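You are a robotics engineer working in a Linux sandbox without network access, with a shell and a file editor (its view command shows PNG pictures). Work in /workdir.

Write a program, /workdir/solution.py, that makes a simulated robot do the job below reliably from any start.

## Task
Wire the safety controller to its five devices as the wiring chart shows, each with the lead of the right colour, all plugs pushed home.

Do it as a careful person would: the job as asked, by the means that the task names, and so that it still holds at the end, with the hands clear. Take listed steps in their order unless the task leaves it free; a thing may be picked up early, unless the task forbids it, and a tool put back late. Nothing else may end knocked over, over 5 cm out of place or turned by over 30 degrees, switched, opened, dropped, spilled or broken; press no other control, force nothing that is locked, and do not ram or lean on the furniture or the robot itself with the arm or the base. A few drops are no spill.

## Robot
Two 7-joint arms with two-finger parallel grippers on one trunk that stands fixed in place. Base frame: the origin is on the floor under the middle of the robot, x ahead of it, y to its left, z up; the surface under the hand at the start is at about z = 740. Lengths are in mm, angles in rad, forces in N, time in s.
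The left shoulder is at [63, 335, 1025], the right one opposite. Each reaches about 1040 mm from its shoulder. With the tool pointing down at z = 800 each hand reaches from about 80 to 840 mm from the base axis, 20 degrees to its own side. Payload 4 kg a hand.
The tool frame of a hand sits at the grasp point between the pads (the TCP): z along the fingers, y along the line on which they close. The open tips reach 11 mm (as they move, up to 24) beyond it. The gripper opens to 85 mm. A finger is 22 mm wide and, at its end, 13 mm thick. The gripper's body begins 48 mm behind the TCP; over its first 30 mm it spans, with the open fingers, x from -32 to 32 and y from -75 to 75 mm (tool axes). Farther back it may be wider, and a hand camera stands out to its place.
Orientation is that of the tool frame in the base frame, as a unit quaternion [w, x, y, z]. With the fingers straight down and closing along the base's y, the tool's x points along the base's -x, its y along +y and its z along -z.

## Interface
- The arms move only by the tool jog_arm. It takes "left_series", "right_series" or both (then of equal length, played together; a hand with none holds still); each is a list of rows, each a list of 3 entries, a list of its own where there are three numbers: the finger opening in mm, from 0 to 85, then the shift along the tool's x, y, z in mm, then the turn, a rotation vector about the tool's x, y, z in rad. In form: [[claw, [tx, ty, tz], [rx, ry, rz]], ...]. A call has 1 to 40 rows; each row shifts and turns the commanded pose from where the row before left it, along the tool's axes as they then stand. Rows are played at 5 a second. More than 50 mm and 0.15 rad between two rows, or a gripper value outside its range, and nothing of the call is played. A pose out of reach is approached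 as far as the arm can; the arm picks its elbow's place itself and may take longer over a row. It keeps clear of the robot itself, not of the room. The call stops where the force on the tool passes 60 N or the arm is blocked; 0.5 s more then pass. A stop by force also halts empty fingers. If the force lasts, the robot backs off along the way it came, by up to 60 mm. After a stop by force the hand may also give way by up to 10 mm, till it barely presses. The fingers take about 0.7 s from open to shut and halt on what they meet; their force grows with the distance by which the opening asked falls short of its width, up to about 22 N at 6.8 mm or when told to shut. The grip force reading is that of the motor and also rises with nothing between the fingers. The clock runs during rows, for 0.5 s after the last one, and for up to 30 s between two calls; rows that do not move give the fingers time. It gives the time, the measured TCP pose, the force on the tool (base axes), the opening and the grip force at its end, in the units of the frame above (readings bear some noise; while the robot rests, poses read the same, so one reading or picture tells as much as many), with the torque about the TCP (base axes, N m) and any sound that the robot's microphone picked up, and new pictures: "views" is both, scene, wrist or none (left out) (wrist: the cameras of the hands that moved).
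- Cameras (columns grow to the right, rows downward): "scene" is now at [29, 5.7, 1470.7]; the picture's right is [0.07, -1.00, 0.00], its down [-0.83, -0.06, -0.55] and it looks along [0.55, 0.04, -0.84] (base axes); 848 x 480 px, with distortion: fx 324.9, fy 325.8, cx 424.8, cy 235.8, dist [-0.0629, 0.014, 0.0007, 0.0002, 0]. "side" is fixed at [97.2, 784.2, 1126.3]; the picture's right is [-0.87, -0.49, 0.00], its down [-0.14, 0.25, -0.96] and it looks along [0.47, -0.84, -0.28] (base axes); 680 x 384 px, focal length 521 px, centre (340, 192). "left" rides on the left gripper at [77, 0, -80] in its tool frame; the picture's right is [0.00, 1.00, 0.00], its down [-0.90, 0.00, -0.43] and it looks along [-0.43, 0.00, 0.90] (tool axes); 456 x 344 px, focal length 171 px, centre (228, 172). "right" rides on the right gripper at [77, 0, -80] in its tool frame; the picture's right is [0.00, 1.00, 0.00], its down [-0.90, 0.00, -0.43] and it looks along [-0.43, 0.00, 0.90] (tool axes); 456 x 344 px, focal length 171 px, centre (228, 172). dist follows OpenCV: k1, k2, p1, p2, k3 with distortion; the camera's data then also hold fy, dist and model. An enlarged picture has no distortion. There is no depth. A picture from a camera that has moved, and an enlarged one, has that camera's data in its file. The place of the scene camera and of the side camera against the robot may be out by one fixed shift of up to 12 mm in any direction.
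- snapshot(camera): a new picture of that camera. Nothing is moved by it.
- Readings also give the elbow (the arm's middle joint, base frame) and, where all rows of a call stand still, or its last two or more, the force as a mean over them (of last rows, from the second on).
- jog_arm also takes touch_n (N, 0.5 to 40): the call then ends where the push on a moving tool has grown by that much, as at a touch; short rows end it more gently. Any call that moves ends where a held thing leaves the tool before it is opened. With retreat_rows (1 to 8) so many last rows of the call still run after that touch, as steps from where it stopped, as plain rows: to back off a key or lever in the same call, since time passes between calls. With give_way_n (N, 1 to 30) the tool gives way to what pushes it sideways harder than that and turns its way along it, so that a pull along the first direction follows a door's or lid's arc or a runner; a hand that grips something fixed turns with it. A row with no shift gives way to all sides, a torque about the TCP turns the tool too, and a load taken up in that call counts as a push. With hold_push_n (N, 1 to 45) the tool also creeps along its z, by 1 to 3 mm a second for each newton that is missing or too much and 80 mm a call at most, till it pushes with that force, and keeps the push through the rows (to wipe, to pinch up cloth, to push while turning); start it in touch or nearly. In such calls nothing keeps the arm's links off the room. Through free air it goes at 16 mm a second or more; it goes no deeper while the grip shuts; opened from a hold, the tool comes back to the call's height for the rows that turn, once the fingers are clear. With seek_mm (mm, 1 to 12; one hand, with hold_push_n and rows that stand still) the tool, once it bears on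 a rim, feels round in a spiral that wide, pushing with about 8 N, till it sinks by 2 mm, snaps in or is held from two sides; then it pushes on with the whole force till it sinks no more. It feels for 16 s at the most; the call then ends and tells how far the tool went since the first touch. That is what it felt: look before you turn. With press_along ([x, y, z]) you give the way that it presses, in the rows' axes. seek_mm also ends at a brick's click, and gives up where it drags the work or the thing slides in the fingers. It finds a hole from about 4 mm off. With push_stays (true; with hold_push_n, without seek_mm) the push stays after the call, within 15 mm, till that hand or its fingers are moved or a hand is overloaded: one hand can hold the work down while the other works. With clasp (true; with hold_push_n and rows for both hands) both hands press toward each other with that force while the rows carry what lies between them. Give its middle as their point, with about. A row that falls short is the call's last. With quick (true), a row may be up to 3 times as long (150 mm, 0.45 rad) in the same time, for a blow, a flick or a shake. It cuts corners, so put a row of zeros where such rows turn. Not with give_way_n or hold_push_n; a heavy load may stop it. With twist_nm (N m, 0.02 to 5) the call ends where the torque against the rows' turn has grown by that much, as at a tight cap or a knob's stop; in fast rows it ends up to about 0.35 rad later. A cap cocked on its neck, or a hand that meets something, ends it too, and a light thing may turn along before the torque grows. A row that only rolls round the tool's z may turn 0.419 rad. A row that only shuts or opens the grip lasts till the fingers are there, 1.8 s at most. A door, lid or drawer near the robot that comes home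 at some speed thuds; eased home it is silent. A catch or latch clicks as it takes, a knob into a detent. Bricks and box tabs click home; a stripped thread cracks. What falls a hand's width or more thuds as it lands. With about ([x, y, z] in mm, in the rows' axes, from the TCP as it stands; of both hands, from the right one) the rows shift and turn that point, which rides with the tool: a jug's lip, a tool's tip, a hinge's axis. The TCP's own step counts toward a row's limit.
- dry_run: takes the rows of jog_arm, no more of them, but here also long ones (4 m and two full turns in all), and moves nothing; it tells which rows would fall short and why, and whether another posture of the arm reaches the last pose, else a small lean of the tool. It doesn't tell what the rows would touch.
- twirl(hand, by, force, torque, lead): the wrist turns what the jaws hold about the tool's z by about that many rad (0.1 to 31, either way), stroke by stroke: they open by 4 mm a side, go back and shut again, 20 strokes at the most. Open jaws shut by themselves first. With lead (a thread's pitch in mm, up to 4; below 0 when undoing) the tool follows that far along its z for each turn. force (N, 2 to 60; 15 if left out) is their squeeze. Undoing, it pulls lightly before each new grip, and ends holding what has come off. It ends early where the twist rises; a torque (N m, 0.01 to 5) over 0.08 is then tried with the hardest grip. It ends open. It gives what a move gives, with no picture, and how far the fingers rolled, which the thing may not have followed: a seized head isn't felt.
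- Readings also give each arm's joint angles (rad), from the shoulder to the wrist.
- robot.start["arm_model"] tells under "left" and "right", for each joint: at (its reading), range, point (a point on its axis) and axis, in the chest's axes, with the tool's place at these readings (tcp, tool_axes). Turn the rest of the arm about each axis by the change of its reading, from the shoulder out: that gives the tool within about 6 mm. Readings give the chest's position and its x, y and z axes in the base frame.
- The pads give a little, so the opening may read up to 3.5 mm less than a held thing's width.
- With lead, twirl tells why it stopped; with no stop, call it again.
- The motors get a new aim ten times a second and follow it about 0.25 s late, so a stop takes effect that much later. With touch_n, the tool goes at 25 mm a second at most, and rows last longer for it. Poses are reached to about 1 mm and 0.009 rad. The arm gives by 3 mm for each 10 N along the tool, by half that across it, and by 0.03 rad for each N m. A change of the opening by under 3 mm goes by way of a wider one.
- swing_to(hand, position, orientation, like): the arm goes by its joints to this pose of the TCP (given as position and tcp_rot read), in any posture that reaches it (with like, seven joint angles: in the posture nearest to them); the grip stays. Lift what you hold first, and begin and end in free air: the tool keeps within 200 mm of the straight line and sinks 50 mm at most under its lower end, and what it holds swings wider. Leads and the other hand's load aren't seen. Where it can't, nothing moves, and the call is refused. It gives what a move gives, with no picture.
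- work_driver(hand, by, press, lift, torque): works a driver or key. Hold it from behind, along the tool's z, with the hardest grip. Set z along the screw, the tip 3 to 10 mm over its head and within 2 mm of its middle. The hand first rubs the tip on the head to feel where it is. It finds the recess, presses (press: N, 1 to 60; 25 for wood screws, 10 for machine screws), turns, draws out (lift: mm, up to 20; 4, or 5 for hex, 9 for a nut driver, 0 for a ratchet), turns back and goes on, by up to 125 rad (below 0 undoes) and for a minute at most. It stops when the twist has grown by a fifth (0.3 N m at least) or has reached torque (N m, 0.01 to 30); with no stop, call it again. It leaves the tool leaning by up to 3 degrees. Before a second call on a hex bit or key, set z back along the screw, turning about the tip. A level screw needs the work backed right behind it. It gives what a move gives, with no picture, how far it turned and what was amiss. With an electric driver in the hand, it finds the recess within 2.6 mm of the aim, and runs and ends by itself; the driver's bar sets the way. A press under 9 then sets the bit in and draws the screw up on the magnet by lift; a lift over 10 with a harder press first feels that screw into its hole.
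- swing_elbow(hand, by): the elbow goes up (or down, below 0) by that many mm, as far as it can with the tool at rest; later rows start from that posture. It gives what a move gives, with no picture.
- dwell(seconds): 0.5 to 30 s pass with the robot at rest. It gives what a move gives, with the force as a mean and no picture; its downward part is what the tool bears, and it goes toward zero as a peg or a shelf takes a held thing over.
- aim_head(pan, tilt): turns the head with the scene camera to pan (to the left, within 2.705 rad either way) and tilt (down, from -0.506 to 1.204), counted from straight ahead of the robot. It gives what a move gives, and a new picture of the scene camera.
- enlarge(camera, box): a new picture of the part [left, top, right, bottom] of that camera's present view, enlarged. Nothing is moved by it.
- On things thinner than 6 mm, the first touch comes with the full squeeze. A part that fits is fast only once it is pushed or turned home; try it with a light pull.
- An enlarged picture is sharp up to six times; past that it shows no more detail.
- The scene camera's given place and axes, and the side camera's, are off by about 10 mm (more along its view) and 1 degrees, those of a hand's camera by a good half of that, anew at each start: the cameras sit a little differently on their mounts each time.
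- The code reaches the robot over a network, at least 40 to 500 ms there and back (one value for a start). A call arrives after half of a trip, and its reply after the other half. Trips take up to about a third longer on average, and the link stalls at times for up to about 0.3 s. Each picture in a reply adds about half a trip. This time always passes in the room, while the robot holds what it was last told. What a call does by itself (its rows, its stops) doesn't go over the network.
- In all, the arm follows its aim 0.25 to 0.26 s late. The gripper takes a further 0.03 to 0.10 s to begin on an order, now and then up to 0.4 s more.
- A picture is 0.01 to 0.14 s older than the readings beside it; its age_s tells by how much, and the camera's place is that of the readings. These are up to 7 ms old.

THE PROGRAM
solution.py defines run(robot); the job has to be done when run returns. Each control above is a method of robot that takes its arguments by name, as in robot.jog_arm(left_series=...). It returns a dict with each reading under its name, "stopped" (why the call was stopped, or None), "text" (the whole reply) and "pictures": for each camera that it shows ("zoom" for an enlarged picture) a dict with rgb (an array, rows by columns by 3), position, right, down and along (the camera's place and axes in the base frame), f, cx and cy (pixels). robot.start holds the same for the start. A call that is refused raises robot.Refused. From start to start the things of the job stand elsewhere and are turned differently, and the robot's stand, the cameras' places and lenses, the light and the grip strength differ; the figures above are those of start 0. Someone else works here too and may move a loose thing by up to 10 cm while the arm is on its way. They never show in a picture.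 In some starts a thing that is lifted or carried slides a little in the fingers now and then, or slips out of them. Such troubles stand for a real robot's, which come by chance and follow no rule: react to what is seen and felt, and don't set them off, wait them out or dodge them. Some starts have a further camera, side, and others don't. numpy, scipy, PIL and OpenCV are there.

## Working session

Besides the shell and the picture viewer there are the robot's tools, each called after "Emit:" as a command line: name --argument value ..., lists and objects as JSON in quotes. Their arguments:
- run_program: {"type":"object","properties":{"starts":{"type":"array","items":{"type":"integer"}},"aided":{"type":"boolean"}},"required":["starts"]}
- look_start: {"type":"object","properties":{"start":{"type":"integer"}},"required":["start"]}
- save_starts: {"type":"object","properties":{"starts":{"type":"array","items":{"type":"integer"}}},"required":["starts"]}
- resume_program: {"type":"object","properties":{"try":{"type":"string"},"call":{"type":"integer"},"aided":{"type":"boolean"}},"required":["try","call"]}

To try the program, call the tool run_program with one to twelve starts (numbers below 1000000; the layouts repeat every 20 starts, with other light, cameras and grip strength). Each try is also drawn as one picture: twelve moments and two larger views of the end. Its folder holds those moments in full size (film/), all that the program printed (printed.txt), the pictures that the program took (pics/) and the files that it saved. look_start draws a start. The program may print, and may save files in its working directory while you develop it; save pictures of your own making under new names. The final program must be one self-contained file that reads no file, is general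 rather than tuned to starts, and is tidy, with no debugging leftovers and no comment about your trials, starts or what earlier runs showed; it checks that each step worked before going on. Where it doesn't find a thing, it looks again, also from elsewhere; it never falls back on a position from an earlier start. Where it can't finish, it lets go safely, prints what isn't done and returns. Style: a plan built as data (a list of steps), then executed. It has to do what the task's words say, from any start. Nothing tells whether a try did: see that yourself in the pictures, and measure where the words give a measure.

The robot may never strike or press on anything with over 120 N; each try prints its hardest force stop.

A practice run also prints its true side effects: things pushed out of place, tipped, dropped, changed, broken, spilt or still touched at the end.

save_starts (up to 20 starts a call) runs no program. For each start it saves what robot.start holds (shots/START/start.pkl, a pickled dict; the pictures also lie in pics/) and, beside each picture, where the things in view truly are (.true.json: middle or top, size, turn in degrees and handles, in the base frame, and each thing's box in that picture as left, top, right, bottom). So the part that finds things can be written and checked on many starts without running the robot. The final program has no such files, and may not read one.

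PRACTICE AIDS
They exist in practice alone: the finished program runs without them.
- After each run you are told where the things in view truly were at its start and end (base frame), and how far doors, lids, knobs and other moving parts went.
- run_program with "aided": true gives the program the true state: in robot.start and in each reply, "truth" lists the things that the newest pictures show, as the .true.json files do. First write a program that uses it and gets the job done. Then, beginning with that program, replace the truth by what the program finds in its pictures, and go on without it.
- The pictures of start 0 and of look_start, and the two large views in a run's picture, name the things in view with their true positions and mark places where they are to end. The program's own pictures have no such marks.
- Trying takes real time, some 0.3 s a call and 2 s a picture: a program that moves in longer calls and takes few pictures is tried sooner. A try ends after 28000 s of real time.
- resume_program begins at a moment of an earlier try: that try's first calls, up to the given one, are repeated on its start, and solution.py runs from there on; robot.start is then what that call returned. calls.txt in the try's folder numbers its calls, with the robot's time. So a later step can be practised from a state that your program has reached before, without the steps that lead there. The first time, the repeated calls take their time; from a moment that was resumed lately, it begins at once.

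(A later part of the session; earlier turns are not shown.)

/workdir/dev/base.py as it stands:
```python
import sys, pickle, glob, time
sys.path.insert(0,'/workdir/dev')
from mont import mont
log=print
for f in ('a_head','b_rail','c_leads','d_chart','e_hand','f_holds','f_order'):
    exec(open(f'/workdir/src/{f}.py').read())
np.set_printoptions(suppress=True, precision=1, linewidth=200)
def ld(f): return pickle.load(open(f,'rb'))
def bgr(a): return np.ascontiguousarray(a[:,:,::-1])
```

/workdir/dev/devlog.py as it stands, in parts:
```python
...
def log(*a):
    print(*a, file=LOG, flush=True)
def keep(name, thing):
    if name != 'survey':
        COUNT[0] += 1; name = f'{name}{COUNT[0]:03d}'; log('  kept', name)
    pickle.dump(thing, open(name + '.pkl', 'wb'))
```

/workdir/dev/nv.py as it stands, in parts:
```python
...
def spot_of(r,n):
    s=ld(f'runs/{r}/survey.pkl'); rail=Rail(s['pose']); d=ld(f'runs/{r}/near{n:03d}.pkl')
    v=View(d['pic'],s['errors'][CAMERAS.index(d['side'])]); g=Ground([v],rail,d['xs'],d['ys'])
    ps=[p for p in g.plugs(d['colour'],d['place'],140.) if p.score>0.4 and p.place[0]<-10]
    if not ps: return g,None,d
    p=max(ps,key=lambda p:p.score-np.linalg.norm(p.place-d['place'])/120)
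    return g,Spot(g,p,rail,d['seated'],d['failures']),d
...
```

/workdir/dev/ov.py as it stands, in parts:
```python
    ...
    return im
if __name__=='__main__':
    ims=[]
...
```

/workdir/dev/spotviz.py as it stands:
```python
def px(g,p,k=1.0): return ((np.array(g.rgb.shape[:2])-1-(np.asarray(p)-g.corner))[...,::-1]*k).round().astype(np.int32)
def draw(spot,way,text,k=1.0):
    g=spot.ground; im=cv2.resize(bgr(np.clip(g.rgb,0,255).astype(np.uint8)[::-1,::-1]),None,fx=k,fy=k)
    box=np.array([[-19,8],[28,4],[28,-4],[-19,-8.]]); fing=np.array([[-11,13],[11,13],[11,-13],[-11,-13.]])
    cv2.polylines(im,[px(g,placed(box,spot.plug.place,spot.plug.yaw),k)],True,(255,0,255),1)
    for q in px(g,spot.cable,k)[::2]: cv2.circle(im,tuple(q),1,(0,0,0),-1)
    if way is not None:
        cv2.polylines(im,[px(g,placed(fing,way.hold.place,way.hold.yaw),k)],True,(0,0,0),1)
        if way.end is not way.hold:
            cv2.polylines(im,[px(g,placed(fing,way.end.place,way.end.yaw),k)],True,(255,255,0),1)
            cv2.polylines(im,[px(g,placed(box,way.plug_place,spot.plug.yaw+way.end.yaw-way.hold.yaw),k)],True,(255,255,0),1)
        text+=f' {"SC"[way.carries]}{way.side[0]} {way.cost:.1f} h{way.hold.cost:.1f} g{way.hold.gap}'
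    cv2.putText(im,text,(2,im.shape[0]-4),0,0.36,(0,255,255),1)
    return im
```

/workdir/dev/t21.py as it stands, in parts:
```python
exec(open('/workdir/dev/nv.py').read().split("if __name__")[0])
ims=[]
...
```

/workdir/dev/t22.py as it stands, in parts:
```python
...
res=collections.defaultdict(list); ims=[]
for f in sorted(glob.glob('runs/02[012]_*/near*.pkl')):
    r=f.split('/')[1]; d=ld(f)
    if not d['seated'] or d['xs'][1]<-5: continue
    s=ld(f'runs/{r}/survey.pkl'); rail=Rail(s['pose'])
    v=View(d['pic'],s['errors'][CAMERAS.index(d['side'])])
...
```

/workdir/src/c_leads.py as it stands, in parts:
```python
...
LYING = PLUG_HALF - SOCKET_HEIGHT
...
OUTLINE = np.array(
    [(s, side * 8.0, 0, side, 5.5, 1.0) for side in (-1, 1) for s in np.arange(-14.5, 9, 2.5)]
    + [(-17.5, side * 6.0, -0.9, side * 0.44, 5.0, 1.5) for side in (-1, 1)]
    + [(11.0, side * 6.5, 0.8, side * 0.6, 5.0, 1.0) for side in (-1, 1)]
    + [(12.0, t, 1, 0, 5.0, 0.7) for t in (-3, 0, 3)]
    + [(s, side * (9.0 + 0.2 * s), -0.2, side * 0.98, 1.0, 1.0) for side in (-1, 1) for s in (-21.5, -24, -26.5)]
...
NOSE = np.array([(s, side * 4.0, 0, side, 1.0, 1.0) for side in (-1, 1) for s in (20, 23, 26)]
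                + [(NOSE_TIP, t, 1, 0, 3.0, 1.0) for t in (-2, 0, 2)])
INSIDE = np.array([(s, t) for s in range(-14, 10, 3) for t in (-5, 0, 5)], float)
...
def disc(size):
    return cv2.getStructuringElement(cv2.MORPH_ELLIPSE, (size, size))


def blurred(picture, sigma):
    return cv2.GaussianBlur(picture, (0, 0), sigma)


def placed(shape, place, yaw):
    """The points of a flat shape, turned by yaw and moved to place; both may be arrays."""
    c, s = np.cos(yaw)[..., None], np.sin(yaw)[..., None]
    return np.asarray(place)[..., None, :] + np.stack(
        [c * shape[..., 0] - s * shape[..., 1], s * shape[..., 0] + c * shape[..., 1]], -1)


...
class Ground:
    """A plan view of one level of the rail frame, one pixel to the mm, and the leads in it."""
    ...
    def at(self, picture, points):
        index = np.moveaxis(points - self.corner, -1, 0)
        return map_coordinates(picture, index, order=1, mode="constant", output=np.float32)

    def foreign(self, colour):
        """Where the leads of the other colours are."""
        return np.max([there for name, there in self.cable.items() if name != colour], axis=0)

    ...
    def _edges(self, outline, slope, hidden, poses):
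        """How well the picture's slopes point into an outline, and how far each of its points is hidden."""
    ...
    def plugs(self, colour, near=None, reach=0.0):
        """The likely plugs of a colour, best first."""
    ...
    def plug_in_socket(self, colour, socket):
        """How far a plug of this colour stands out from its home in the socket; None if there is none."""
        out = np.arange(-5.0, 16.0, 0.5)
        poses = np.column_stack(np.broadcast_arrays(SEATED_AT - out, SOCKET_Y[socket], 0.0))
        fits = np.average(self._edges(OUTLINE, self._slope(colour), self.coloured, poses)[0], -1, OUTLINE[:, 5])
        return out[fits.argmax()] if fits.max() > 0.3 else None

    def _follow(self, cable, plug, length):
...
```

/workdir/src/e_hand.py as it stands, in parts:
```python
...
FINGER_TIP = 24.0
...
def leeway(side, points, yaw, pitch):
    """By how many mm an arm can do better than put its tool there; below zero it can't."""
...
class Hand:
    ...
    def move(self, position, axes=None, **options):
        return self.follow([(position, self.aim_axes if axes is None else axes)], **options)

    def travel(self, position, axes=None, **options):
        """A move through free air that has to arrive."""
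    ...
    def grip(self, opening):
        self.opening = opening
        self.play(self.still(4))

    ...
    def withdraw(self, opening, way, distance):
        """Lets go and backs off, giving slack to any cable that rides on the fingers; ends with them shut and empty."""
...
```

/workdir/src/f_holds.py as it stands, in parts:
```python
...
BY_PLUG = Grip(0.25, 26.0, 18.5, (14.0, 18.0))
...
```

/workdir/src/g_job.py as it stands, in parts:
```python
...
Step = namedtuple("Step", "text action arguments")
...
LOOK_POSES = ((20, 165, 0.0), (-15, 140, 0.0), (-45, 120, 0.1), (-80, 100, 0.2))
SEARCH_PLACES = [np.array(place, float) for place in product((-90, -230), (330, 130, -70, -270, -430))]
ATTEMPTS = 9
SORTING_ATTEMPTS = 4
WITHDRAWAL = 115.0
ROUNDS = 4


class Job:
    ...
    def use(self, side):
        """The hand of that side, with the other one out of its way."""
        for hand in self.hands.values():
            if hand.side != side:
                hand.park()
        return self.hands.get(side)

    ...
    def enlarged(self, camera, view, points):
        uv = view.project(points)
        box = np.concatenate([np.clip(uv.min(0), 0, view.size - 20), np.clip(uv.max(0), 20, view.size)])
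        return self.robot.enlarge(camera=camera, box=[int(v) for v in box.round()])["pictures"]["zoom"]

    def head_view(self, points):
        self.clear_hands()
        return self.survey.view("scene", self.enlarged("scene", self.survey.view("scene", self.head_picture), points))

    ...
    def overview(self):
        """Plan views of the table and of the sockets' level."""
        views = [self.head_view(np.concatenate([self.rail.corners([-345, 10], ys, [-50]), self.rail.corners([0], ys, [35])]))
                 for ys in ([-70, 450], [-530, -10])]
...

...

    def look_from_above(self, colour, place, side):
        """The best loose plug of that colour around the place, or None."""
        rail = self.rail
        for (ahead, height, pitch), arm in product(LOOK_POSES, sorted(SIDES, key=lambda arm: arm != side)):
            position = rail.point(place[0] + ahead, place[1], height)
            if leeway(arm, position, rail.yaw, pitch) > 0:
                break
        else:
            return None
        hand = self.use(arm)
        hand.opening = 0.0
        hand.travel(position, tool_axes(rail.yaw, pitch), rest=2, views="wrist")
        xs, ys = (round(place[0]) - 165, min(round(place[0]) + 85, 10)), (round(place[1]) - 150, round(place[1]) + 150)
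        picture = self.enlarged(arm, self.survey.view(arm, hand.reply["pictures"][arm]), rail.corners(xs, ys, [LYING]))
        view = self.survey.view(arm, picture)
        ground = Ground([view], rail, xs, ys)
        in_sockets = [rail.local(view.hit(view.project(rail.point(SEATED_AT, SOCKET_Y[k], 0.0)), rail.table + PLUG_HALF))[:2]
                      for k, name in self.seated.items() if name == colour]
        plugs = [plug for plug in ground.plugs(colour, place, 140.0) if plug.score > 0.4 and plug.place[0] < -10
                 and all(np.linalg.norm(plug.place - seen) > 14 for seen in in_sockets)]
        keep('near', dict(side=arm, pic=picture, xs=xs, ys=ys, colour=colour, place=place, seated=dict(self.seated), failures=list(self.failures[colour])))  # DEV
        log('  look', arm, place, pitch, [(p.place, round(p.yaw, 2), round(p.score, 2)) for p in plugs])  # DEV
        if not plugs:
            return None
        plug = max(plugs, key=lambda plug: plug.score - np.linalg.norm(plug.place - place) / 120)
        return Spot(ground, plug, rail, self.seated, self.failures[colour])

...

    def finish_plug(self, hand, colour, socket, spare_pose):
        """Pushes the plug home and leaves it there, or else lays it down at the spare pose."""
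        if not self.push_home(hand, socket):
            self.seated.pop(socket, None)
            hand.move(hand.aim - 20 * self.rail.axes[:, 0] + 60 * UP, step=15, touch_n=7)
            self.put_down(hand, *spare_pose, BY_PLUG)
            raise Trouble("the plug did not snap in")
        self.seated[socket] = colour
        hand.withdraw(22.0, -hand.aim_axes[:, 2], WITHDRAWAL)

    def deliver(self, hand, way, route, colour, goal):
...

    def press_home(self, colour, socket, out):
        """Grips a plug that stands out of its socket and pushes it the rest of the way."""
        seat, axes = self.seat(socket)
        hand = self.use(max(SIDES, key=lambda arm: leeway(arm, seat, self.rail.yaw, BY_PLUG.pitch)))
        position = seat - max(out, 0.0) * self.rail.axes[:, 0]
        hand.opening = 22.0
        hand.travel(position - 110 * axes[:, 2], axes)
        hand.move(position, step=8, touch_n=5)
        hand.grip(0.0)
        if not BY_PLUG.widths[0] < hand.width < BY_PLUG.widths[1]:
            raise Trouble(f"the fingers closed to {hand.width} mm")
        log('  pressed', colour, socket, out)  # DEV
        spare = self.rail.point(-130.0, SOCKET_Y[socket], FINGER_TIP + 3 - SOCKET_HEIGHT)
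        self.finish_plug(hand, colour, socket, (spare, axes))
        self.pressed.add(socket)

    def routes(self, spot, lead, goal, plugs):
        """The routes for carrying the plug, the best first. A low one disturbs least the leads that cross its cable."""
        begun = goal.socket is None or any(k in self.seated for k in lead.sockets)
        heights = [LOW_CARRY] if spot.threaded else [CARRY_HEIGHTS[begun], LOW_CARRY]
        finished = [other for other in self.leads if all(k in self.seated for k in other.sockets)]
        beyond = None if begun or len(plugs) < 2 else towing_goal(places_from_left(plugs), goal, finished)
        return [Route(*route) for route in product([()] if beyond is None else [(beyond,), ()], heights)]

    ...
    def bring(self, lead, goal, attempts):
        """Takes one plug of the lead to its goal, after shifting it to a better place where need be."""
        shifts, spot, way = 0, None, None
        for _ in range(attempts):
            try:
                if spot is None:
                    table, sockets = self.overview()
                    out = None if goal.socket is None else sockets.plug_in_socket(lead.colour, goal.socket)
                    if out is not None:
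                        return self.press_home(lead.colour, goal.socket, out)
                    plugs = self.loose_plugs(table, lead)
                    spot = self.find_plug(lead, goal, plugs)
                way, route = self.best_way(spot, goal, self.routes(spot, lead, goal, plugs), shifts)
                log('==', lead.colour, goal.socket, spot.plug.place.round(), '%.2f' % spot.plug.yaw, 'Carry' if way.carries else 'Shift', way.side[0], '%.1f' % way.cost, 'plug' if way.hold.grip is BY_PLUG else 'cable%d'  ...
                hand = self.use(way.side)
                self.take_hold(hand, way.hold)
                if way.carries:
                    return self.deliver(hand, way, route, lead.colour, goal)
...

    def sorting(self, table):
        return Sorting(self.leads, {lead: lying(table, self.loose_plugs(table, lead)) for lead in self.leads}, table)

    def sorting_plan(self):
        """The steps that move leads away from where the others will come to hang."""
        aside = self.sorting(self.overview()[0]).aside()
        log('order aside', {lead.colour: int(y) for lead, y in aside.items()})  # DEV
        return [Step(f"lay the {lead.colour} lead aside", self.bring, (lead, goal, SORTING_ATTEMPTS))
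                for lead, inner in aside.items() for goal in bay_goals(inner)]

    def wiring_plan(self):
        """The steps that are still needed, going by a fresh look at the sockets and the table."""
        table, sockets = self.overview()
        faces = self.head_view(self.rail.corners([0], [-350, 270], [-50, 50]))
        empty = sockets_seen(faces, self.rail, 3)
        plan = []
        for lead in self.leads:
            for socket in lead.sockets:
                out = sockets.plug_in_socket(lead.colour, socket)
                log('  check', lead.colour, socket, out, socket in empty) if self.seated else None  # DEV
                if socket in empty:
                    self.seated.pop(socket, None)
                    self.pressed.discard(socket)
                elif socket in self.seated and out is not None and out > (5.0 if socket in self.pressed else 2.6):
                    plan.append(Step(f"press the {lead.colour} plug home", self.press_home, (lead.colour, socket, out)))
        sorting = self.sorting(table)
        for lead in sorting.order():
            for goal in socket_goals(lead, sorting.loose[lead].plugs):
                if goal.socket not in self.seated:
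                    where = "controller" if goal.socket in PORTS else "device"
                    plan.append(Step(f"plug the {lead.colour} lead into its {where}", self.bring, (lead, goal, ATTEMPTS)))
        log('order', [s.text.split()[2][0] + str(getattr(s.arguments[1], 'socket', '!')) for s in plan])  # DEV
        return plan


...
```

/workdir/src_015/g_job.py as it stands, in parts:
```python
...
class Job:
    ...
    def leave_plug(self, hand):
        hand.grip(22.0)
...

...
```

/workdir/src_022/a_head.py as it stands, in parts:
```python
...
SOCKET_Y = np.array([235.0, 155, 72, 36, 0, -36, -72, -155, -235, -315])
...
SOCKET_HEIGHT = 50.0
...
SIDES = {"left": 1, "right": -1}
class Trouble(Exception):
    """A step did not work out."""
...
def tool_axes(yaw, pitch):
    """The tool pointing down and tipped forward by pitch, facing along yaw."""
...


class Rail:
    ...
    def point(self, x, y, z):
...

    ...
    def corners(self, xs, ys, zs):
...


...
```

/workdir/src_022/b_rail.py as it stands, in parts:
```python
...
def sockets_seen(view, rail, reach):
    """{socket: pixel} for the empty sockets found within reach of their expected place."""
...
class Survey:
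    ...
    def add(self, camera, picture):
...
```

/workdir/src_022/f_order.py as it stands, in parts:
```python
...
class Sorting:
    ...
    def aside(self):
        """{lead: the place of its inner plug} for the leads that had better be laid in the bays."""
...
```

View /workdir/v/a.png

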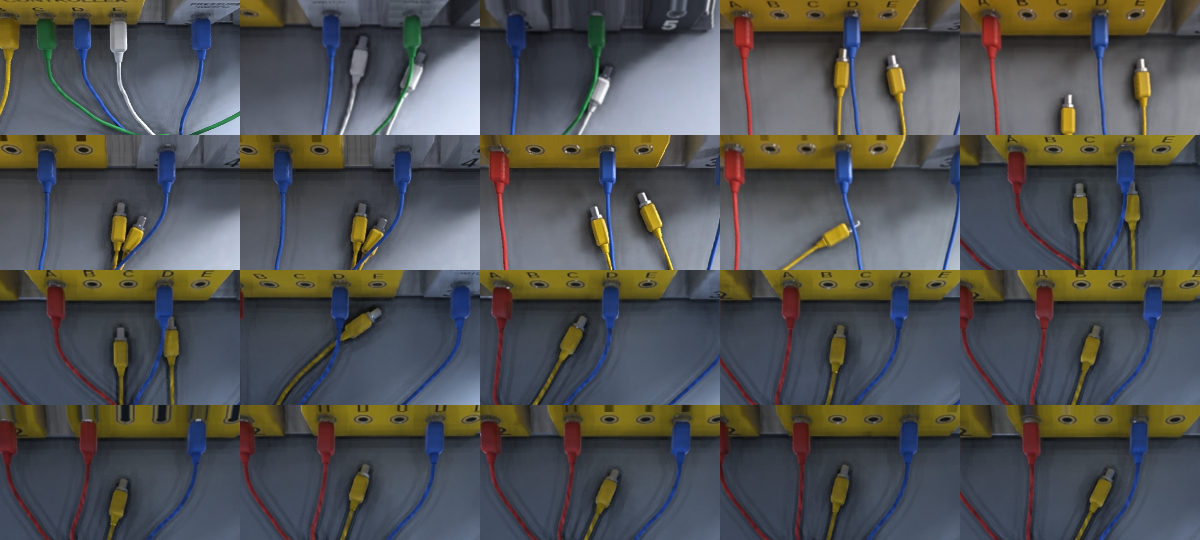

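```bash
cd /workdir && python - <<'E'
p='src/g_job.py'; s=open(p).read()
old=s[s.index('    def look_from_above('):s.index('        in_sockets = [')]
new='''    def view_from_above(self, place, side, xs, ys, level):
        """An enlarged view of that part of a level, by the hand of that side if it reaches; None if neither does."""
        rail = self.rail
        for (ahead, height, pitch), arm in product(LOOK_POSES, sorted(SIDES, key=lambda arm: arm != side)):
            position = rail.point(place[0] + ahead, place[1], height)
            if leeway(arm, position, rail.yaw, pitch) > 0:
                hand = self.use(arm)
                hand.opening = 0.0
                hand.travel(position, tool_axes(rail.yaw, pitch), rest=2, views="wrist")
                whole = self.survey.view(arm, hand.reply["pictures"][arm])
                self.last_arm = arm  # DEV
                return self.survey.view(arm, self.enlarged(arm, whole, rail.corners(xs, ys, [level])))
        return None

    def gaps(self):
        """{socket: how far its plug stands out} for the plugs that were put in and can be made out from above."""
        gaps = {}
        for side, sockets in INSPECTIONS:
            filled, y = [k for k in sockets if k in self.seated], round(SOCKET_Y[list(sockets)].mean())
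            area = (-120, 15), (y - 110, y + 110)
            view = filled and self.view_from_above((-30, y), side, *area, level=0.0)
            if view:
                ground = Ground([view], self.rail, *area, level=0.0)
                keep('gap', dict(side=self.last_arm, pic=view.picture, area=area, seated=dict(self.seated), sockets=sockets))  # DEV
                gaps.update({k: ground.plug_in_socket(self.seated[k], k) for k in filled})
        log('  gaps', gaps)  # DEV
        return {socket: gap for socket, gap in gaps.items() if gap is not None}

    def look_from_above(self, colour, place, side):
        """The best loose plug of that colour around the place, or None."""
        rail, (x, y) = self.rail, np.round(place)
        xs, ys = (x - 165, min(x + 85, 10)), (y - 150, y + 150)
        view = self.view_from_above(place, side, xs, ys, LYING)
        if view is None:
            return None
        ground = Ground([view], rail, xs, ys)
'''
s=s.replace(old,new)
s=s.replace("keep('near', dict(side=arm, pic=picture,","keep('near', dict(side=self.last_arm, pic=view.picture,")
s=s.replace("log('  look', arm, place, pitch,","log('  look', self.last_arm, place,")
s=s.replace('''SEARCH_PLACES =''','''INSPECTIONS = (("left", (0, 1)), ("left", (2, 3, 4)), ("right", (5, 6, 7)), ("right", (8, 9)))
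SEARCH_PLACES =''')
old=s[s.index('    def press_home('):s.index('    def routes(')]
new='''    def press_home(self, colour, socket, gap):
        """Grips a plug that seems to stand out of its socket and pushes it home, unless it withstands a light pull."""
        seat, axes = self.seat(socket, np.array([0, 0, 16.0]))
        hand = self.use(max(SIDES, key=lambda arm: leeway(arm, seat, self.rail.yaw, BY_PLUG.pitch)))
        position = seat - max(gap, 0.0) * self.rail.axes[:, 0]
        hand.opening = BETWEEN_PLUGS
        hand.travel(position - 110 * axes[:, 2], axes)
        hand.move(position, step=8, touch_n=5)
        hand.grip(0.0)
        if not BY_PLUG.widths[0] < hand.width < BY_PLUG.widths[1]:
            raise Trouble(f"the fingers closed to {hand.width} mm")
        log('  pressed', colour, socket, gap)  # DEV
        if hand.move(hand.aim - 7 * self.rail.axes[:, 0], step=1, touch_n=6):
            self.leave_plug(hand, colour, socket)
        else:
            spare = self.rail.point(-130.0, SOCKET_Y[socket], FINGER_TIP + 3 - SOCKET_HEIGHT)
            self.finish_plug(hand, colour, socket, (spare, axes))
        self.pressed.add(socket)

'''
s=s.replace(old,new)
s=s.replace('''    def finish_plug(self''','''    def leave_plug(self, hand, colour, socket):
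        self.seated[socket] = colour
        hand.withdraw(BETWEEN_PLUGS, -hand.aim_axes[:, 2], WITHDRAWAL)

    def finish_plug(self''')
s=s.replace('''        self.seated[socket] = colour
        hand.withdraw(22.0, -hand.aim_axes[:, 2], WITHDRAWAL)
''','''        self.leave_plug(hand, colour, socket)
''')
s=s.replace("WITHDRAWAL = 115.0\n","WITHDRAWAL = 115.0\nBETWEEN_PLUGS = 22.0\n")
old=s[s.index('    def wiring_plan('):s.index('        sorting = self.sorting(table)\n')]
new='''    def wiring_plan(self):
        """The steps that are still needed, going by a fresh look at the sockets and the table."""
        for socket in sockets_seen(self.head_view(self.rail.corners([0], [-350, 270], [-50, 50])), self.rail, 3):
            log('  empty', socket) if socket in self.seated else None  # DEV
            self.seated.pop(socket, None)
            self.pressed.discard(socket)
        plan = [Step(f"press the {self.seated[socket]} plug home", self.press_home, (self.seated[socket], socket, gap))
                for socket, gap in self.gaps().items() if gap > (6.0 if socket in self.pressed else 2.6)]
'''
s=s.replace(old,new)
s=s.replace("        sorting = self.sorting(table)\n        for lead in sorting.order","        sorting = self.sorting()\n        for lead in sorting.order")
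s=s.replace('''    def sorting(self, table):
        return''','''    def sorting(self):
        table = self.overview()[0]
        return''')
s=s.replace("self.sorting(self.overview()[0]).aside()","self.sorting().aside()")
s=s.replace('''                    out = None if goal.socket is None else sockets.plug_in_socket(lead.colour, goal.socket)
                    if out is not None:
                        return self.press_home(lead.colour, goal.socket, out)''','''                    gap = None if goal.socket is None else sockets.plug_in_socket(lead.colour, goal.socket)
                    if gap is not None:
                        return self.press_home(lead.colour, goal.socket, gap)''')
open(p,'w').write(s)
E
./build.sh; cat src/b_rail.py | sed -n 1,88p
```

```text
# ---------------------------------------------------------------- the rail and the cameras

FACE_SCALE = 3
CAMERAS = ("scene", "left", "right")
MOUNT_SPREAD = np.array([[10, 10, 15, 0.02, 0.02, 0.02]] + [[6, 6, 12, 0.01, 0.01, 0.01]] * 2)


def round_pattern(radius, bright):
    steps = np.arange(-radius * FACE_SCALE, radius * FACE_SCALE + 1) / FACE_SCALE
    pattern = bright(np.hypot(*np.meshgrid(steps, steps))).astype(np.float32)
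    return cv2.GaussianBlur(pattern, (0, 0), 0.6 * FACE_SCALE, borderType=cv2.BORDER_REPLICATE)


HOLE = round_pattern(7, lambda r: r > 4.7)
RING = round_pattern(12, lambda r: (r > 7.2) & (r < 9.7))


def face_picture(view, rail, y, z, half_width, half_height, scale=FACE_SCALE):
    """A grey picture of the devices' front around (y, z), as seen square on."""
    ys = y - np.arange(-half_width * scale, half_width * scale + 1) / scale
    zs = z - np.arange(-half_height * scale, half_height * scale + 1) / scale
    return view.sample(rail.point(0.0, *np.meshgrid(ys, zs)))[..., :2].mean(-1).astype(np.float32)


def pattern_match(view, rail, pattern, y, z, half_width, half_height):
    radius = len(pattern) // 2 // FACE_SCALE
    picture = face_picture(view, rail, y, z, half_width + radius, half_height + radius)
    return cv2.matchTemplate(picture, pattern, cv2.TM_CCOEFF_NORMED)


def summit(score):
    """The best score, and its (y, z) from the middle of the map."""
    i, j = np.add(np.unravel_index(score[1:-1, 1:-1].argmax(), np.subtract(score.shape, 2)), 1)
    fine = [np.clip((a - c) / min(2 * (a - 2 * b + c), -1e-6), -0.5, 0.5)
            for a, b, c in (score[i, j - 1:j + 2], score[i - 1:i + 2, j])]
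    return score[i, j], ((np.array(score.shape[::-1]) - 1) / 2 - [j, i] - fine) / FACE_SCALE


def controller_guess(view):
    """A rough rail pose from the largest yellow patch, or None."""
    hue, saturation, value = cv2.split(cv2.cvtColor(view.rgb, cv2.COLOR_RGB2HSV))
    mask = ((hue > 14) & (hue < 38) & (saturation > 110) & (value > 35)).astype(np.uint8)
    mask = cv2.morphologyEx(mask, cv2.MORPH_CLOSE, np.ones((3, 3)))
    mask = cv2.morphologyEx(mask, cv2.MORPH_OPEN, np.ones((7, 7)))
    count, labels, stats, middles = cv2.connectedComponentsWithStats(mask)
    if count < 2:
        return None
    best = 1 + stats[1:, cv2.CC_STAT_AREA].argmax()
    level = TABLE_Z + 75
    outline = np.array([view.hit(p, level)[:2] for p in cv2.convexHull(cv2.findNonZero(
        (labels == best).astype(np.uint8)))[:, 0]], np.float32)
    box = cv2.boxPoints(cv2.minAreaRect(outline))
    side = max(box[1] - box[0], box[2] - box[1], key=np.linalg.norm)
    if not 150 < np.linalg.norm(side) < 270:
        return None
    yaw = np.arctan(-side[0] / side[1])
    middle = view.hit(middles[best], level) - 22 * heading(yaw)
    return Rail([middle[0], middle[1], TABLE_Z + SOCKET_HEIGHT, yaw])


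def socket_row_shift(view, rail, reach=60):
    """How far (x, y, z) the whole row of sockets is seen from where it was expected."""
    best = []
    width = 2 * reach * FACE_SCALE + 1
    starts = ((SOCKET_Y[1] - SOCKET_Y[1:-1]) * FACE_SCALE).astype(int)
    middle, half = (SOCKET_Y[1] + SOCKET_Y[-2]) / 2, (SOCKET_Y[1] - SOCKET_Y[-2]) / 2
    for depth in range(-30, 31, 6):
        moved = Rail([*rail.point(depth, 0.0, 0.0), rail.yaw])
        score = np.clip(pattern_match(view, moved, HOLE, middle, 0, half + reach, reach), 0, 1) ** 3
        score = cv2.GaussianBlur(cv2.dilate(score, np.ones((11, 11))), (0, 0), 3)
        total, shift = summit(sum(score[:, s:s + width] for s in starts))
        best.append((total, depth, *shift))
    return np.array(max(best)[1:])


def sockets_seen(view, rail, reach):
    """{socket: pixel} for the empty sockets found within reach of their expected place."""
    found = {}
    for k, y in enumerate(SOCKET_Y):
        if view.shows(rail.socket(k), 12):
            pattern, least = (RING, 0.72) if k in DARK_FACES else (HOLE, 0.82)
            score, offset = summit(pattern_match(view, rail, pattern, y, 0.0, reach, reach))
            if score > least:
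                found[k] = view.project(rail.point(0.0, y + offset[0], offset[1]))
    return found
```

```bash
cd /workdir && nproc && cat > dev/t23.py <<'E'
import sys,pickle,glob,numpy as np
from multiprocessing import Pool
def load(d):
    ns={'log':print,'__name__':'m'}
    for f in ('a_head','b_rail','c_leads'): exec(open(f'/workdir/{d}/{f}.py').read(),ns)
    return ns
V=[load('src_022'),load('src')]
def ld(f): return pickle.load(open(f,'rb'))
def one(f):
    d=ld(f)
    if d['colour']!='white': return None
    r=f.split('/')[1]; s=ld(f'runs/{r}/survey.pkl'); out=[]
    for ns in V:
        rail=ns['Rail'](s['pose']); v=ns['View'](d['pic'],s['errors'][ns['CAMERAS'].index(d['side'])]); g=ns['Ground']([v],rail,d['xs'],d['ys'])
        out.append([(round(p.place[0]),round(p.place[1]),round(float(p.yaw),2),round(float(p.score),2)) for p in g.plugs('white',d['place'],140.) if p.score>0.3 and p.place[0]<-10])
    return f,out
if __name__=='__main__':
    R=[x for x in Pool(4).map(one,sorted(glob.glob('runs/02[012]_*/near*.pkl'))) if x]
    n=0
    for f,(a,b) in R:
        a=[p for p in a if p[3]>0.38]; b=[p for p in b if p[3]>0.38]
        same=len(a)==len(b) and all(any(abs(p[0]-q[0])+abs(p[1]-q[1])<3 and abs(p[2]-q[2])<0.08 and abs(p[3]-q[3])<0.1 for q in b) for p in a)
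        if not same or any(p[3]<0.6 for p in b): print(f[5:-4],a,'->',b)
        n+=same
    print(n,len(R))
E
time python dev/t23.py
```

```text
2
020_start71/near032 [] -> [(-116, -395, 0.04, 0.39)]
021_start60/near028 [(-176, -76, 1.94, 0.91), (-203, -117, 2.93, 0.88), (-207, -66, 2.22, 0.45)] -> [(-176, -76, 1.94, 0.91), (-203, -117, 2.93, 0.88), (-207, -66, 2.22, 0.45)]
021_start60/near056 [(-154, -143, -2.58, 0.49)] -> [(-154, -143, -2.58, 0.49)]
021_start60/near057 [(-158, -144, -2.4, 0.44), (-97, -95, 0.84, 0.41)] -> [(-158, -144, -2.4, 0.44), (-97, -95, 0.84, 0.41)]
021_start60/near075 [(-138, -141, -2.34, 0.44)] -> [(-138, -141, -2.34, 0.44)]
021_start60/near076 [(-136, -140, -2.29, 0.5), (-171, -159, -2.46, 0.4)] -> [(-136, -140, -2.29, 0.5), (-171, -159, -2.46, 0.4)]
021_start60/near081 [(-168, -133, -2.69, 0.51), (-137, -139, -2.26, 0.51)] -> [(-168, -133, -2.69, 0.51), (-137, -139, -2.26, 0.51)]
021_start60/near082 [(-136, -137, -2.26, 0.54), (-174, -151, -2.1, 0.47), (-124, -113, -2.48, 0.4)] -> [(-136, -137, -2.26, 0.54), (-174, -151, -2.1, 0.47), (-124, -113, -2.48, 0.4)]
021_start60/near087 [(-134, -137, -2.34, 0.52), (-163, -126, -2.79, 0.46)] -> [(-134, -137, -2.34, 0.52), (-163, -126, -2.79, 0.46)]
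021_start60/near088 [(-130, -133, -2.32, 0.5), (-176, -150, -1.93, 0.47)] -> [(-130, -133, -2.32, 0.5), (-176, -150, -1.93, 0.47)]
021_start60/near093 [(-134, -131, -2.45, 0.45)] -> [(-134, -131, -2.45, 0.45)]
021_start60/near094 [(-132, -128, -2.43, 0.5), (-164, -114, -2.57, 0.39)] -> [(-132, -128, -2.43, 0.5), (-164, -114, -2.57, 0.39)]
021_start60/near099 [(-133, -137, -2.44, 0.47), (-176, -145, -2.07, 0.41)] -> [(-133, -137, -2.44, 0.47), (-176, -145, -2.07, 0.41)]
021_start60/near100 [(-130, -131, -2.51, 0.51)] -> [(-130, -131, -2.51, 0.51)]
021_start60/near105 [(-133, -135, -2.45, 0.49)] -> [(-133, -135, -2.45, 0.49)]
021_start60/near106 [(-130, -132, -2.43, 0.49)] -> [(-130, -132, -2.43, 0.49)]
021_start60/near111 [(-135, -135, -2.45, 0.49), (-163, -128, 3.13, 0.4)] -> [(-135, -135, -2.45, 0.49), (-163, -128, 3.13, 0.4)]
021_start60/near112 [(-133, -133, -2.45, 0.44)] -> [(-133, -133, -2.45, 0.44)]
021_start60/near117 [(-134, -129, -2.43, 0.48), (-10, -74, 0.01, 0.4)] -> [(-134, -129, -2.43, 0.48), (-10, -74, 0.01, 0.4)]
021_start60/near118 [(-130, -127, -2.42, 0.5)] -> [(-130, -127, -2.42, 0.5)]
021_start60/near123 [(-133, -130, -2.36, 0.53), (-10, -73, -0.03, 0.39)] -> [(-133, -130, -2.36, 0.53), (-10, -73, -0.03, 0.39)]
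021_start60/near124 [(-133, -129, -2.38, 0.51), (-182, -151, -1.87, 0.45)] -> [(-133, -129, -2.38, 0.51), (-182, -151, -1.87, 0.45)]
021_start60/near127 [(-131, -128, -2.47, 0.41)] -> [(-131, -128, -2.47, 0.41)]
021_start60/near128 [(-131, -128, -2.47, 0.43)] -> [(-131, -128, -2.47, 0.43)]
021_start60/near133 [(-134, -131, -2.37, 0.51), (-10, -74, -0.0, 0.4)] -> [(-134, -131, -2.37, 0.51), (-10, -74, -0.0, 0.4)]
021_start60/near134 [(-133, -130, -2.38, 0.45)] -> [(-133, -130, -2.38, 0.45)]
021_start60/near139 [(-136, -133, -2.43, 0.48)] -> [(-136, -133, -2.43, 0.48)]
021_start60/near140 [(-133, -129, -2.44, 0.45)] -> [(-133, -129, -2.44, 0.45)]
021_start60/near145 [(-135, -135, -2.45, 0.5), (-10, -75, 0.01, 0.39)] -> [(-135, -135, -2.45, 0.5), (-10, -75, 0.01, 0.39)]
021_start60/near146 [(-125, -120, 1.09, 0.46), (-184, -149, -1.94, 0.39)] -> [(-125, -120, 1.09, 0.46), (-184, -149, -1.94, 0.39)]
021_start60/near147 [(-142, -137, -2.42, 0.43)] -> [(-142, -137, -2.42, 0.43)]
021_start60/near152 [(-162, -135, -2.9, 0.49), (-10, -74, -0.0, 0.41)] -> [(-162, -135, -2.9, 0.49), (-10, -74, -0.0, 0.41)]
021_start60/near153 [(-16, -76, -0.07, 0.72), (-151, -127, -2.49, 0.39)] -> [(-16, -76, -0.07, 0.72), (-151, -127, -2.49, 0.39)]
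022_start66/near105 [(-158, -100, 1.26, 0.95), (-166, -10, 1.48, 0.4)] -> [(-158, -100, 1.26, 0.95), (-166, -10, 1.48, 0.4)]
022_start69/near027 [] -> [(-126, -386, -1.26, 0.47)]
022_start69/near032 [] -> [(-126, -386, -1.28, 0.51)]
022_start69/near034 [] -> [(-126, -386, -1.29, 0.41)]
022_start69/near042 [(-126, -387, -1.27, 0.49)] -> [(-126, -387, -1.27, 0.56)]
022_start80/near029 [(-178, -406, -1.43, 0.55), (-125, -399, -1.37, 0.4)] -> [(-178, -406, -1.43, 0.55), (-125, -399, -1.37, 0.4)]
022_start80/near038 [(-80, -275, -1.04, 0.73), (-95, -234, -1.33, 0.55), (-111, -202, 1.83, 0.42)] -> [(-80, -275, -1.04, 0.73), (-95, -234, -1.33, 0.55), (-111, -202, 1.83, 0.42)]
022_start80/near039 [(-85, -242, -0.93, 0.78), (-86, -199, -0.41, 0.49)] -> [(-85, -242, -0.93, 0.78), (-86, -199, -0.41, 0.49)]
022_start80/near041 [(-48, -269, -0.65, 0.84), (-70, -203, -0.39, 0.44)] -> [(-48, -269, -0.65, 0.84), (-70, -203, -0.39, 0.44)]
022_start80/near042 [(-98, -239, -0.92, 0.8), (-107, -199, -0.84, 0.49)] -> [(-98, -239, -0.92, 0.8), (-107, -199, -0.84, 0.49)]
267 271
real	1m15.277s
user	2m16.251s
sys	0m7.299s
```

```bash
cd /workdir && cat dev/t21.py; python dev/t21.py 022_start69:27 022_start69:34 022_start80:29 020_start71:32
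```

```text
exec(open('/workdir/dev/nv.py').read().split("if __name__")[0])
ims=[]
for a in sys.argv[1:]:
    r,n=a.split(':'); g,spot,d=spot_of(r,int(n))
    print([(p.place,round(p.yaw,2),round(p.score,2)) for p in g.plugs(d['colour'],d['place'],140.)])
    ims+=[cv2.resize(x[::-1,::-1],None,fx=1.3,fy=1.3) for x in (bgr(np.clip(g.rgb,0,255).astype(np.uint8)),cv2.cvtColor((g.share['white']*255).astype(np.uint8),cv2.COLOR_GRAY2BGR),cv2.cvtColor((g.cable['white']*255).astype(np.uint8),cv2.COLOR_GRAY2BGR),cv2.cvtColor((np.hypot(*g.relief)*255).astype(np.uint8),cv2.COLOR_GRAY2BGR))]
mont(ims,'v/a.png',4)
[(array([-126., -386.]), np.float64(-1.26), np.float64(0.47))]
[(array([-126.1, -386.5]), np.float64(-1.29), np.float64(0.41))]
[(array([-177.9, -405.9]), np.float64(-1.43), np.float64(0.55)), (array([-125.1, -399. ]), np.float64(-1.37), np.float64(0.4))]
[(array([-116. , -394.7]), np.float64(0.04), np.float64(0.39)), (array([ -54.3, -212.9]), np.float64(-0.18), np.float64(0.26))]
```

View /workdir/v/a.png

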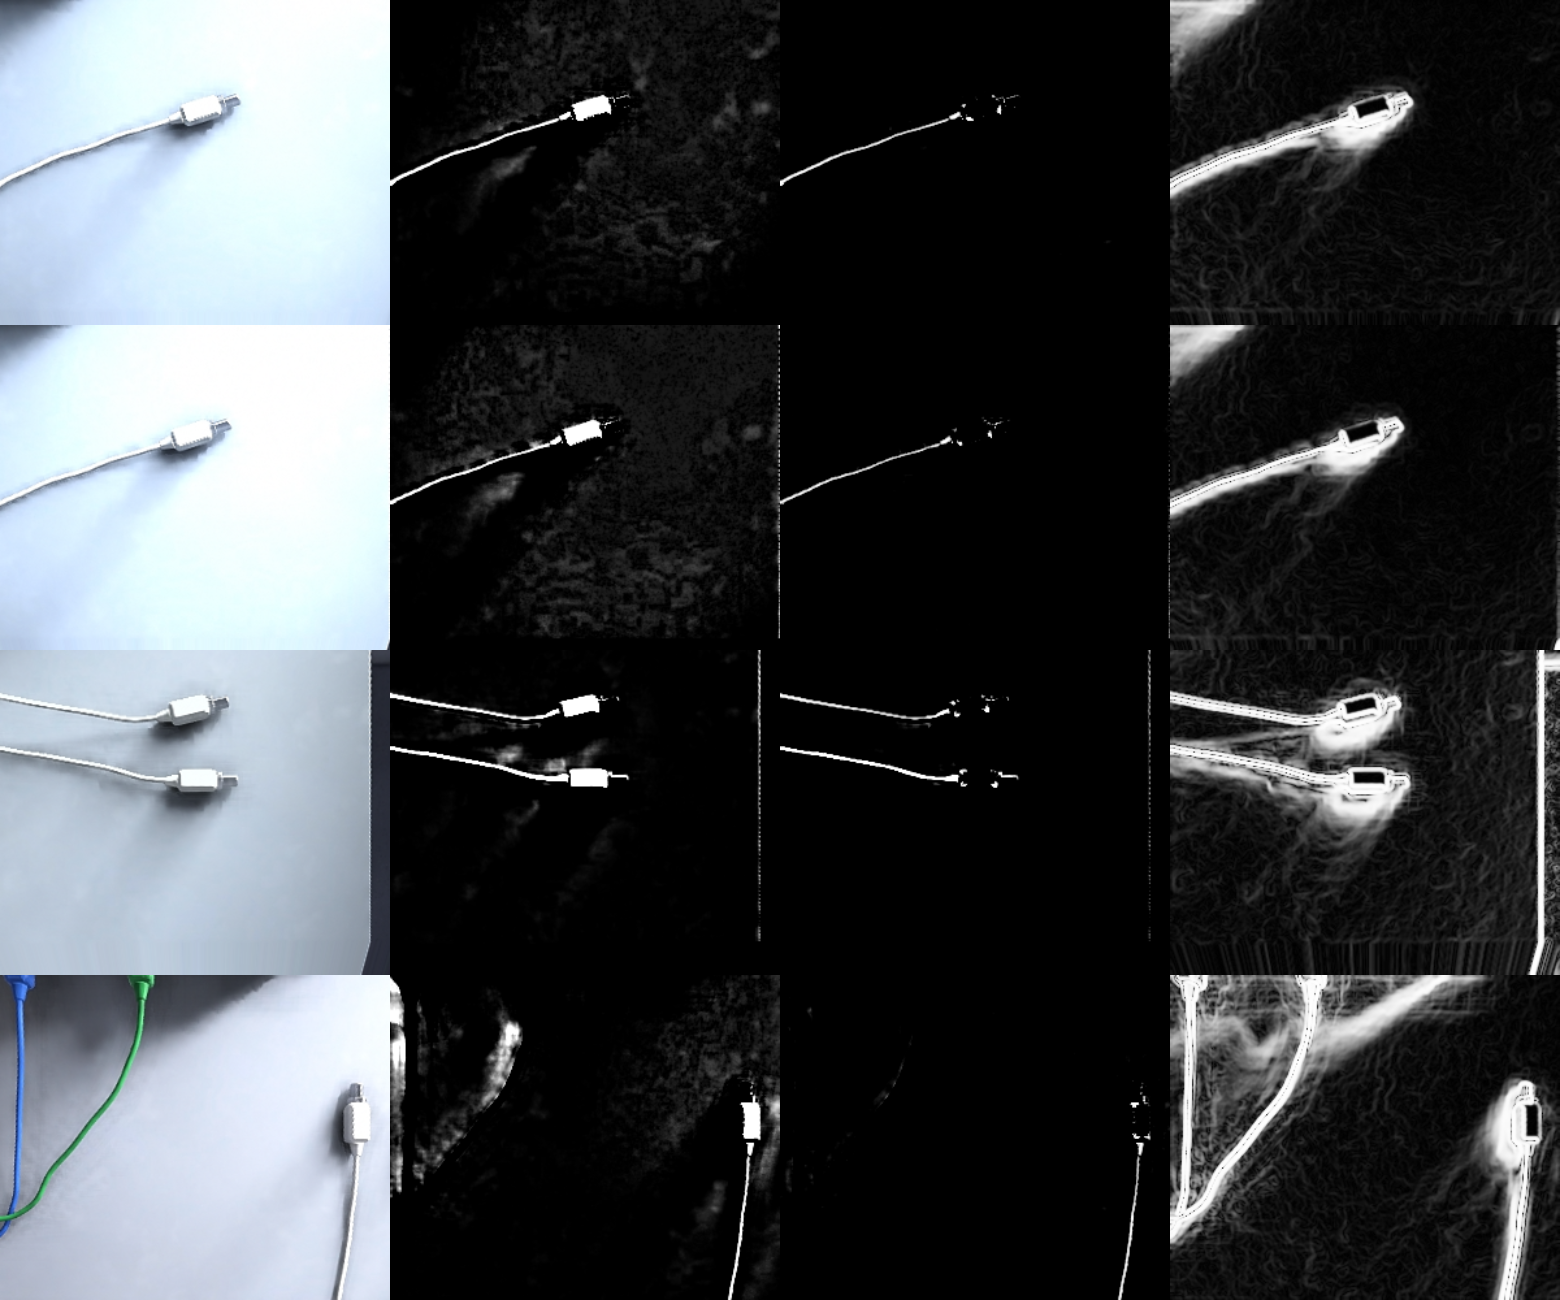

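```bash
cd /workdir && cat > dev/t24.py <<'E'
exec(open('/workdir/dev/nv.py').read().split("if __name__")[0])
np.set_printoptions(precision=1)
for a in sys.argv[1:]:
    r,n=a.split(':'); g,spot,d=spot_of(r,int(n))
    for p in g.plugs('white',d['place'],140.)[:3]:
        pose=np.array([*p.place,p.yaw]); hidden=cv2.dilate(g.foreign('white'),disc(3))
        body,cov=g._edges(OUTLINE,g.relief,hidden,pose); nose=np.abs(g._edges(NOSE,g.relief,hidden,pose)[0]).mean()
        ins=placed(INSIDE,p.place,np.array(p.yaw)); cable=blurred(g.cable['white'],1.0)
        held=np.sort(g.at(cable,g._follow(cable,p,50.)[1:]))[:6].mean()
        print(a,p.place,'%.2f score %.2f body %.2f abs %.2f nose %.2f fill %.2f fill3 %.2f held %.2f'%(p.yaw,p.score,np.average(body,weights=OUTLINE[:,5]),np.average(abs(body),weights=OUTLINE[:,5]),nose,g.at(g.share['white'],ins).mean(),g.at(cv2.dilate(g.share['white'],disc(5)),ins).mean(),held))
        if p.score<0.6 and 0: print(body)
E
python dev/t24.py 022_start69:27 022_start69:34 022_start80:29 020_start71:32 022_start80:38 022_start80:42 022_start66:105 021_start60:28 021_start60:81
```

```text
022_start69:27 [-126. -386.] -1.26 score 0.47 body 0.62 abs 0.65 nose 0.65 fill 0.87 fill3 1.00 held 0.48
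022_start69:34 [-126.1 -386.5] -1.29 score 0.41 body 0.56 abs 0.59 nose 0.72 fill 0.85 fill3 1.00 held 0.41
022_start80:29 [-177.9 -405.9] -1.43 score 0.55 body 0.63 abs 0.72 nose 0.44 fill 0.95 fill3 1.00 held 0.59
022_start80:29 [-125.1 -399. ] -1.37 score 0.40 body 0.66 abs 0.89 nose 0.87 fill 0.67 fill3 0.82 held 0.45
020_start71:32 [-116.  -394.7] 0.04 score 0.39 body 0.69 abs 0.75 nose 0.82 fill 0.67 fill3 0.75 held 0.41
020_start71:32 [ -54.3 -212.9] -0.18 score 0.26 body 0.54 abs 0.57 nose 0.27 fill 0.69 fill3 0.87 held 0.00
022_start80:38 [ -80.1 -275.2] -1.04 score 0.73 body 0.81 abs 0.86 nose 0.51 fill 0.97 fill3 1.00 held 0.79
022_start80:38 [ -95.3 -234.5] -1.33 score 0.55 body 0.54 abs 0.65 nose 0.76 fill 0.87 fill3 0.96 held 0.81
022_start80:38 [-111.3 -202.1] 1.83 score 0.42 body 0.60 abs 0.67 nose 0.50 fill 0.69 fill3 0.93 held 0.47
022_start80:42 [ -98.4 -239.4] -0.92 score 0.80 body 0.85 abs 0.89 nose 0.60 fill 1.00 fill3 1.00 held 0.82
022_start80:42 [-107.3 -199. ] -0.84 score 0.49 body 0.65 abs 0.72 nose 0.19 fill 0.87 fill3 0.98 held 0.67
022_start80:42 [-123.6 -149.5] 2.23 score 0.34 body 0.47 abs 0.47 nose 0.58 fill 0.96 fill3 0.99 held 0.01
022_start66:105 [-158.2  -99.7] 1.26 score 0.95 body 0.95 abs 0.95 nose 0.97 fill 1.00 fill3 1.00 held 0.87
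022_start66:105 [-166.5  -10.3] 1.48 score 0.40 body 0.47 abs 0.56 nose 0.71 fill 0.84 fill3 0.94 held 0.00
021_start60:28 [-175.7  -75.7] 1.94 score 0.91 body 0.92 abs 0.92 nose 0.87 fill 1.00 fill3 1.00 held 0.74
021_start60:28 [-202.7 -117.3] 2.93 score 0.88 body 0.90 abs 0.90 nose 0.80 fill 1.00 fill3 1.00 held 0.50
021_start60:28 [-207.3  -65.6] 2.22 score 0.45 body 0.66 abs 0.71 nose 0.46 fill 0.97 fill3 1.00 held 0.15
021_start60:81 [-168.  -133.1] -2.69 score 0.51 body 0.54 abs 0.64 nose 0.68 fill 0.68 fill3 0.79 held 0.69
021_start60:81 [-136.6 -139.1] -2.26 score 0.51 body 0.44 abs 0.74 nose 0.53 fill 0.58 fill3 0.84 held 0.97
021_start60:81 [-10.  -72.5] -0.00 score 0.36 body 0.51 abs 0.59 nose 0.00 fill 0.88 fill3 0.88 held 1.00
```

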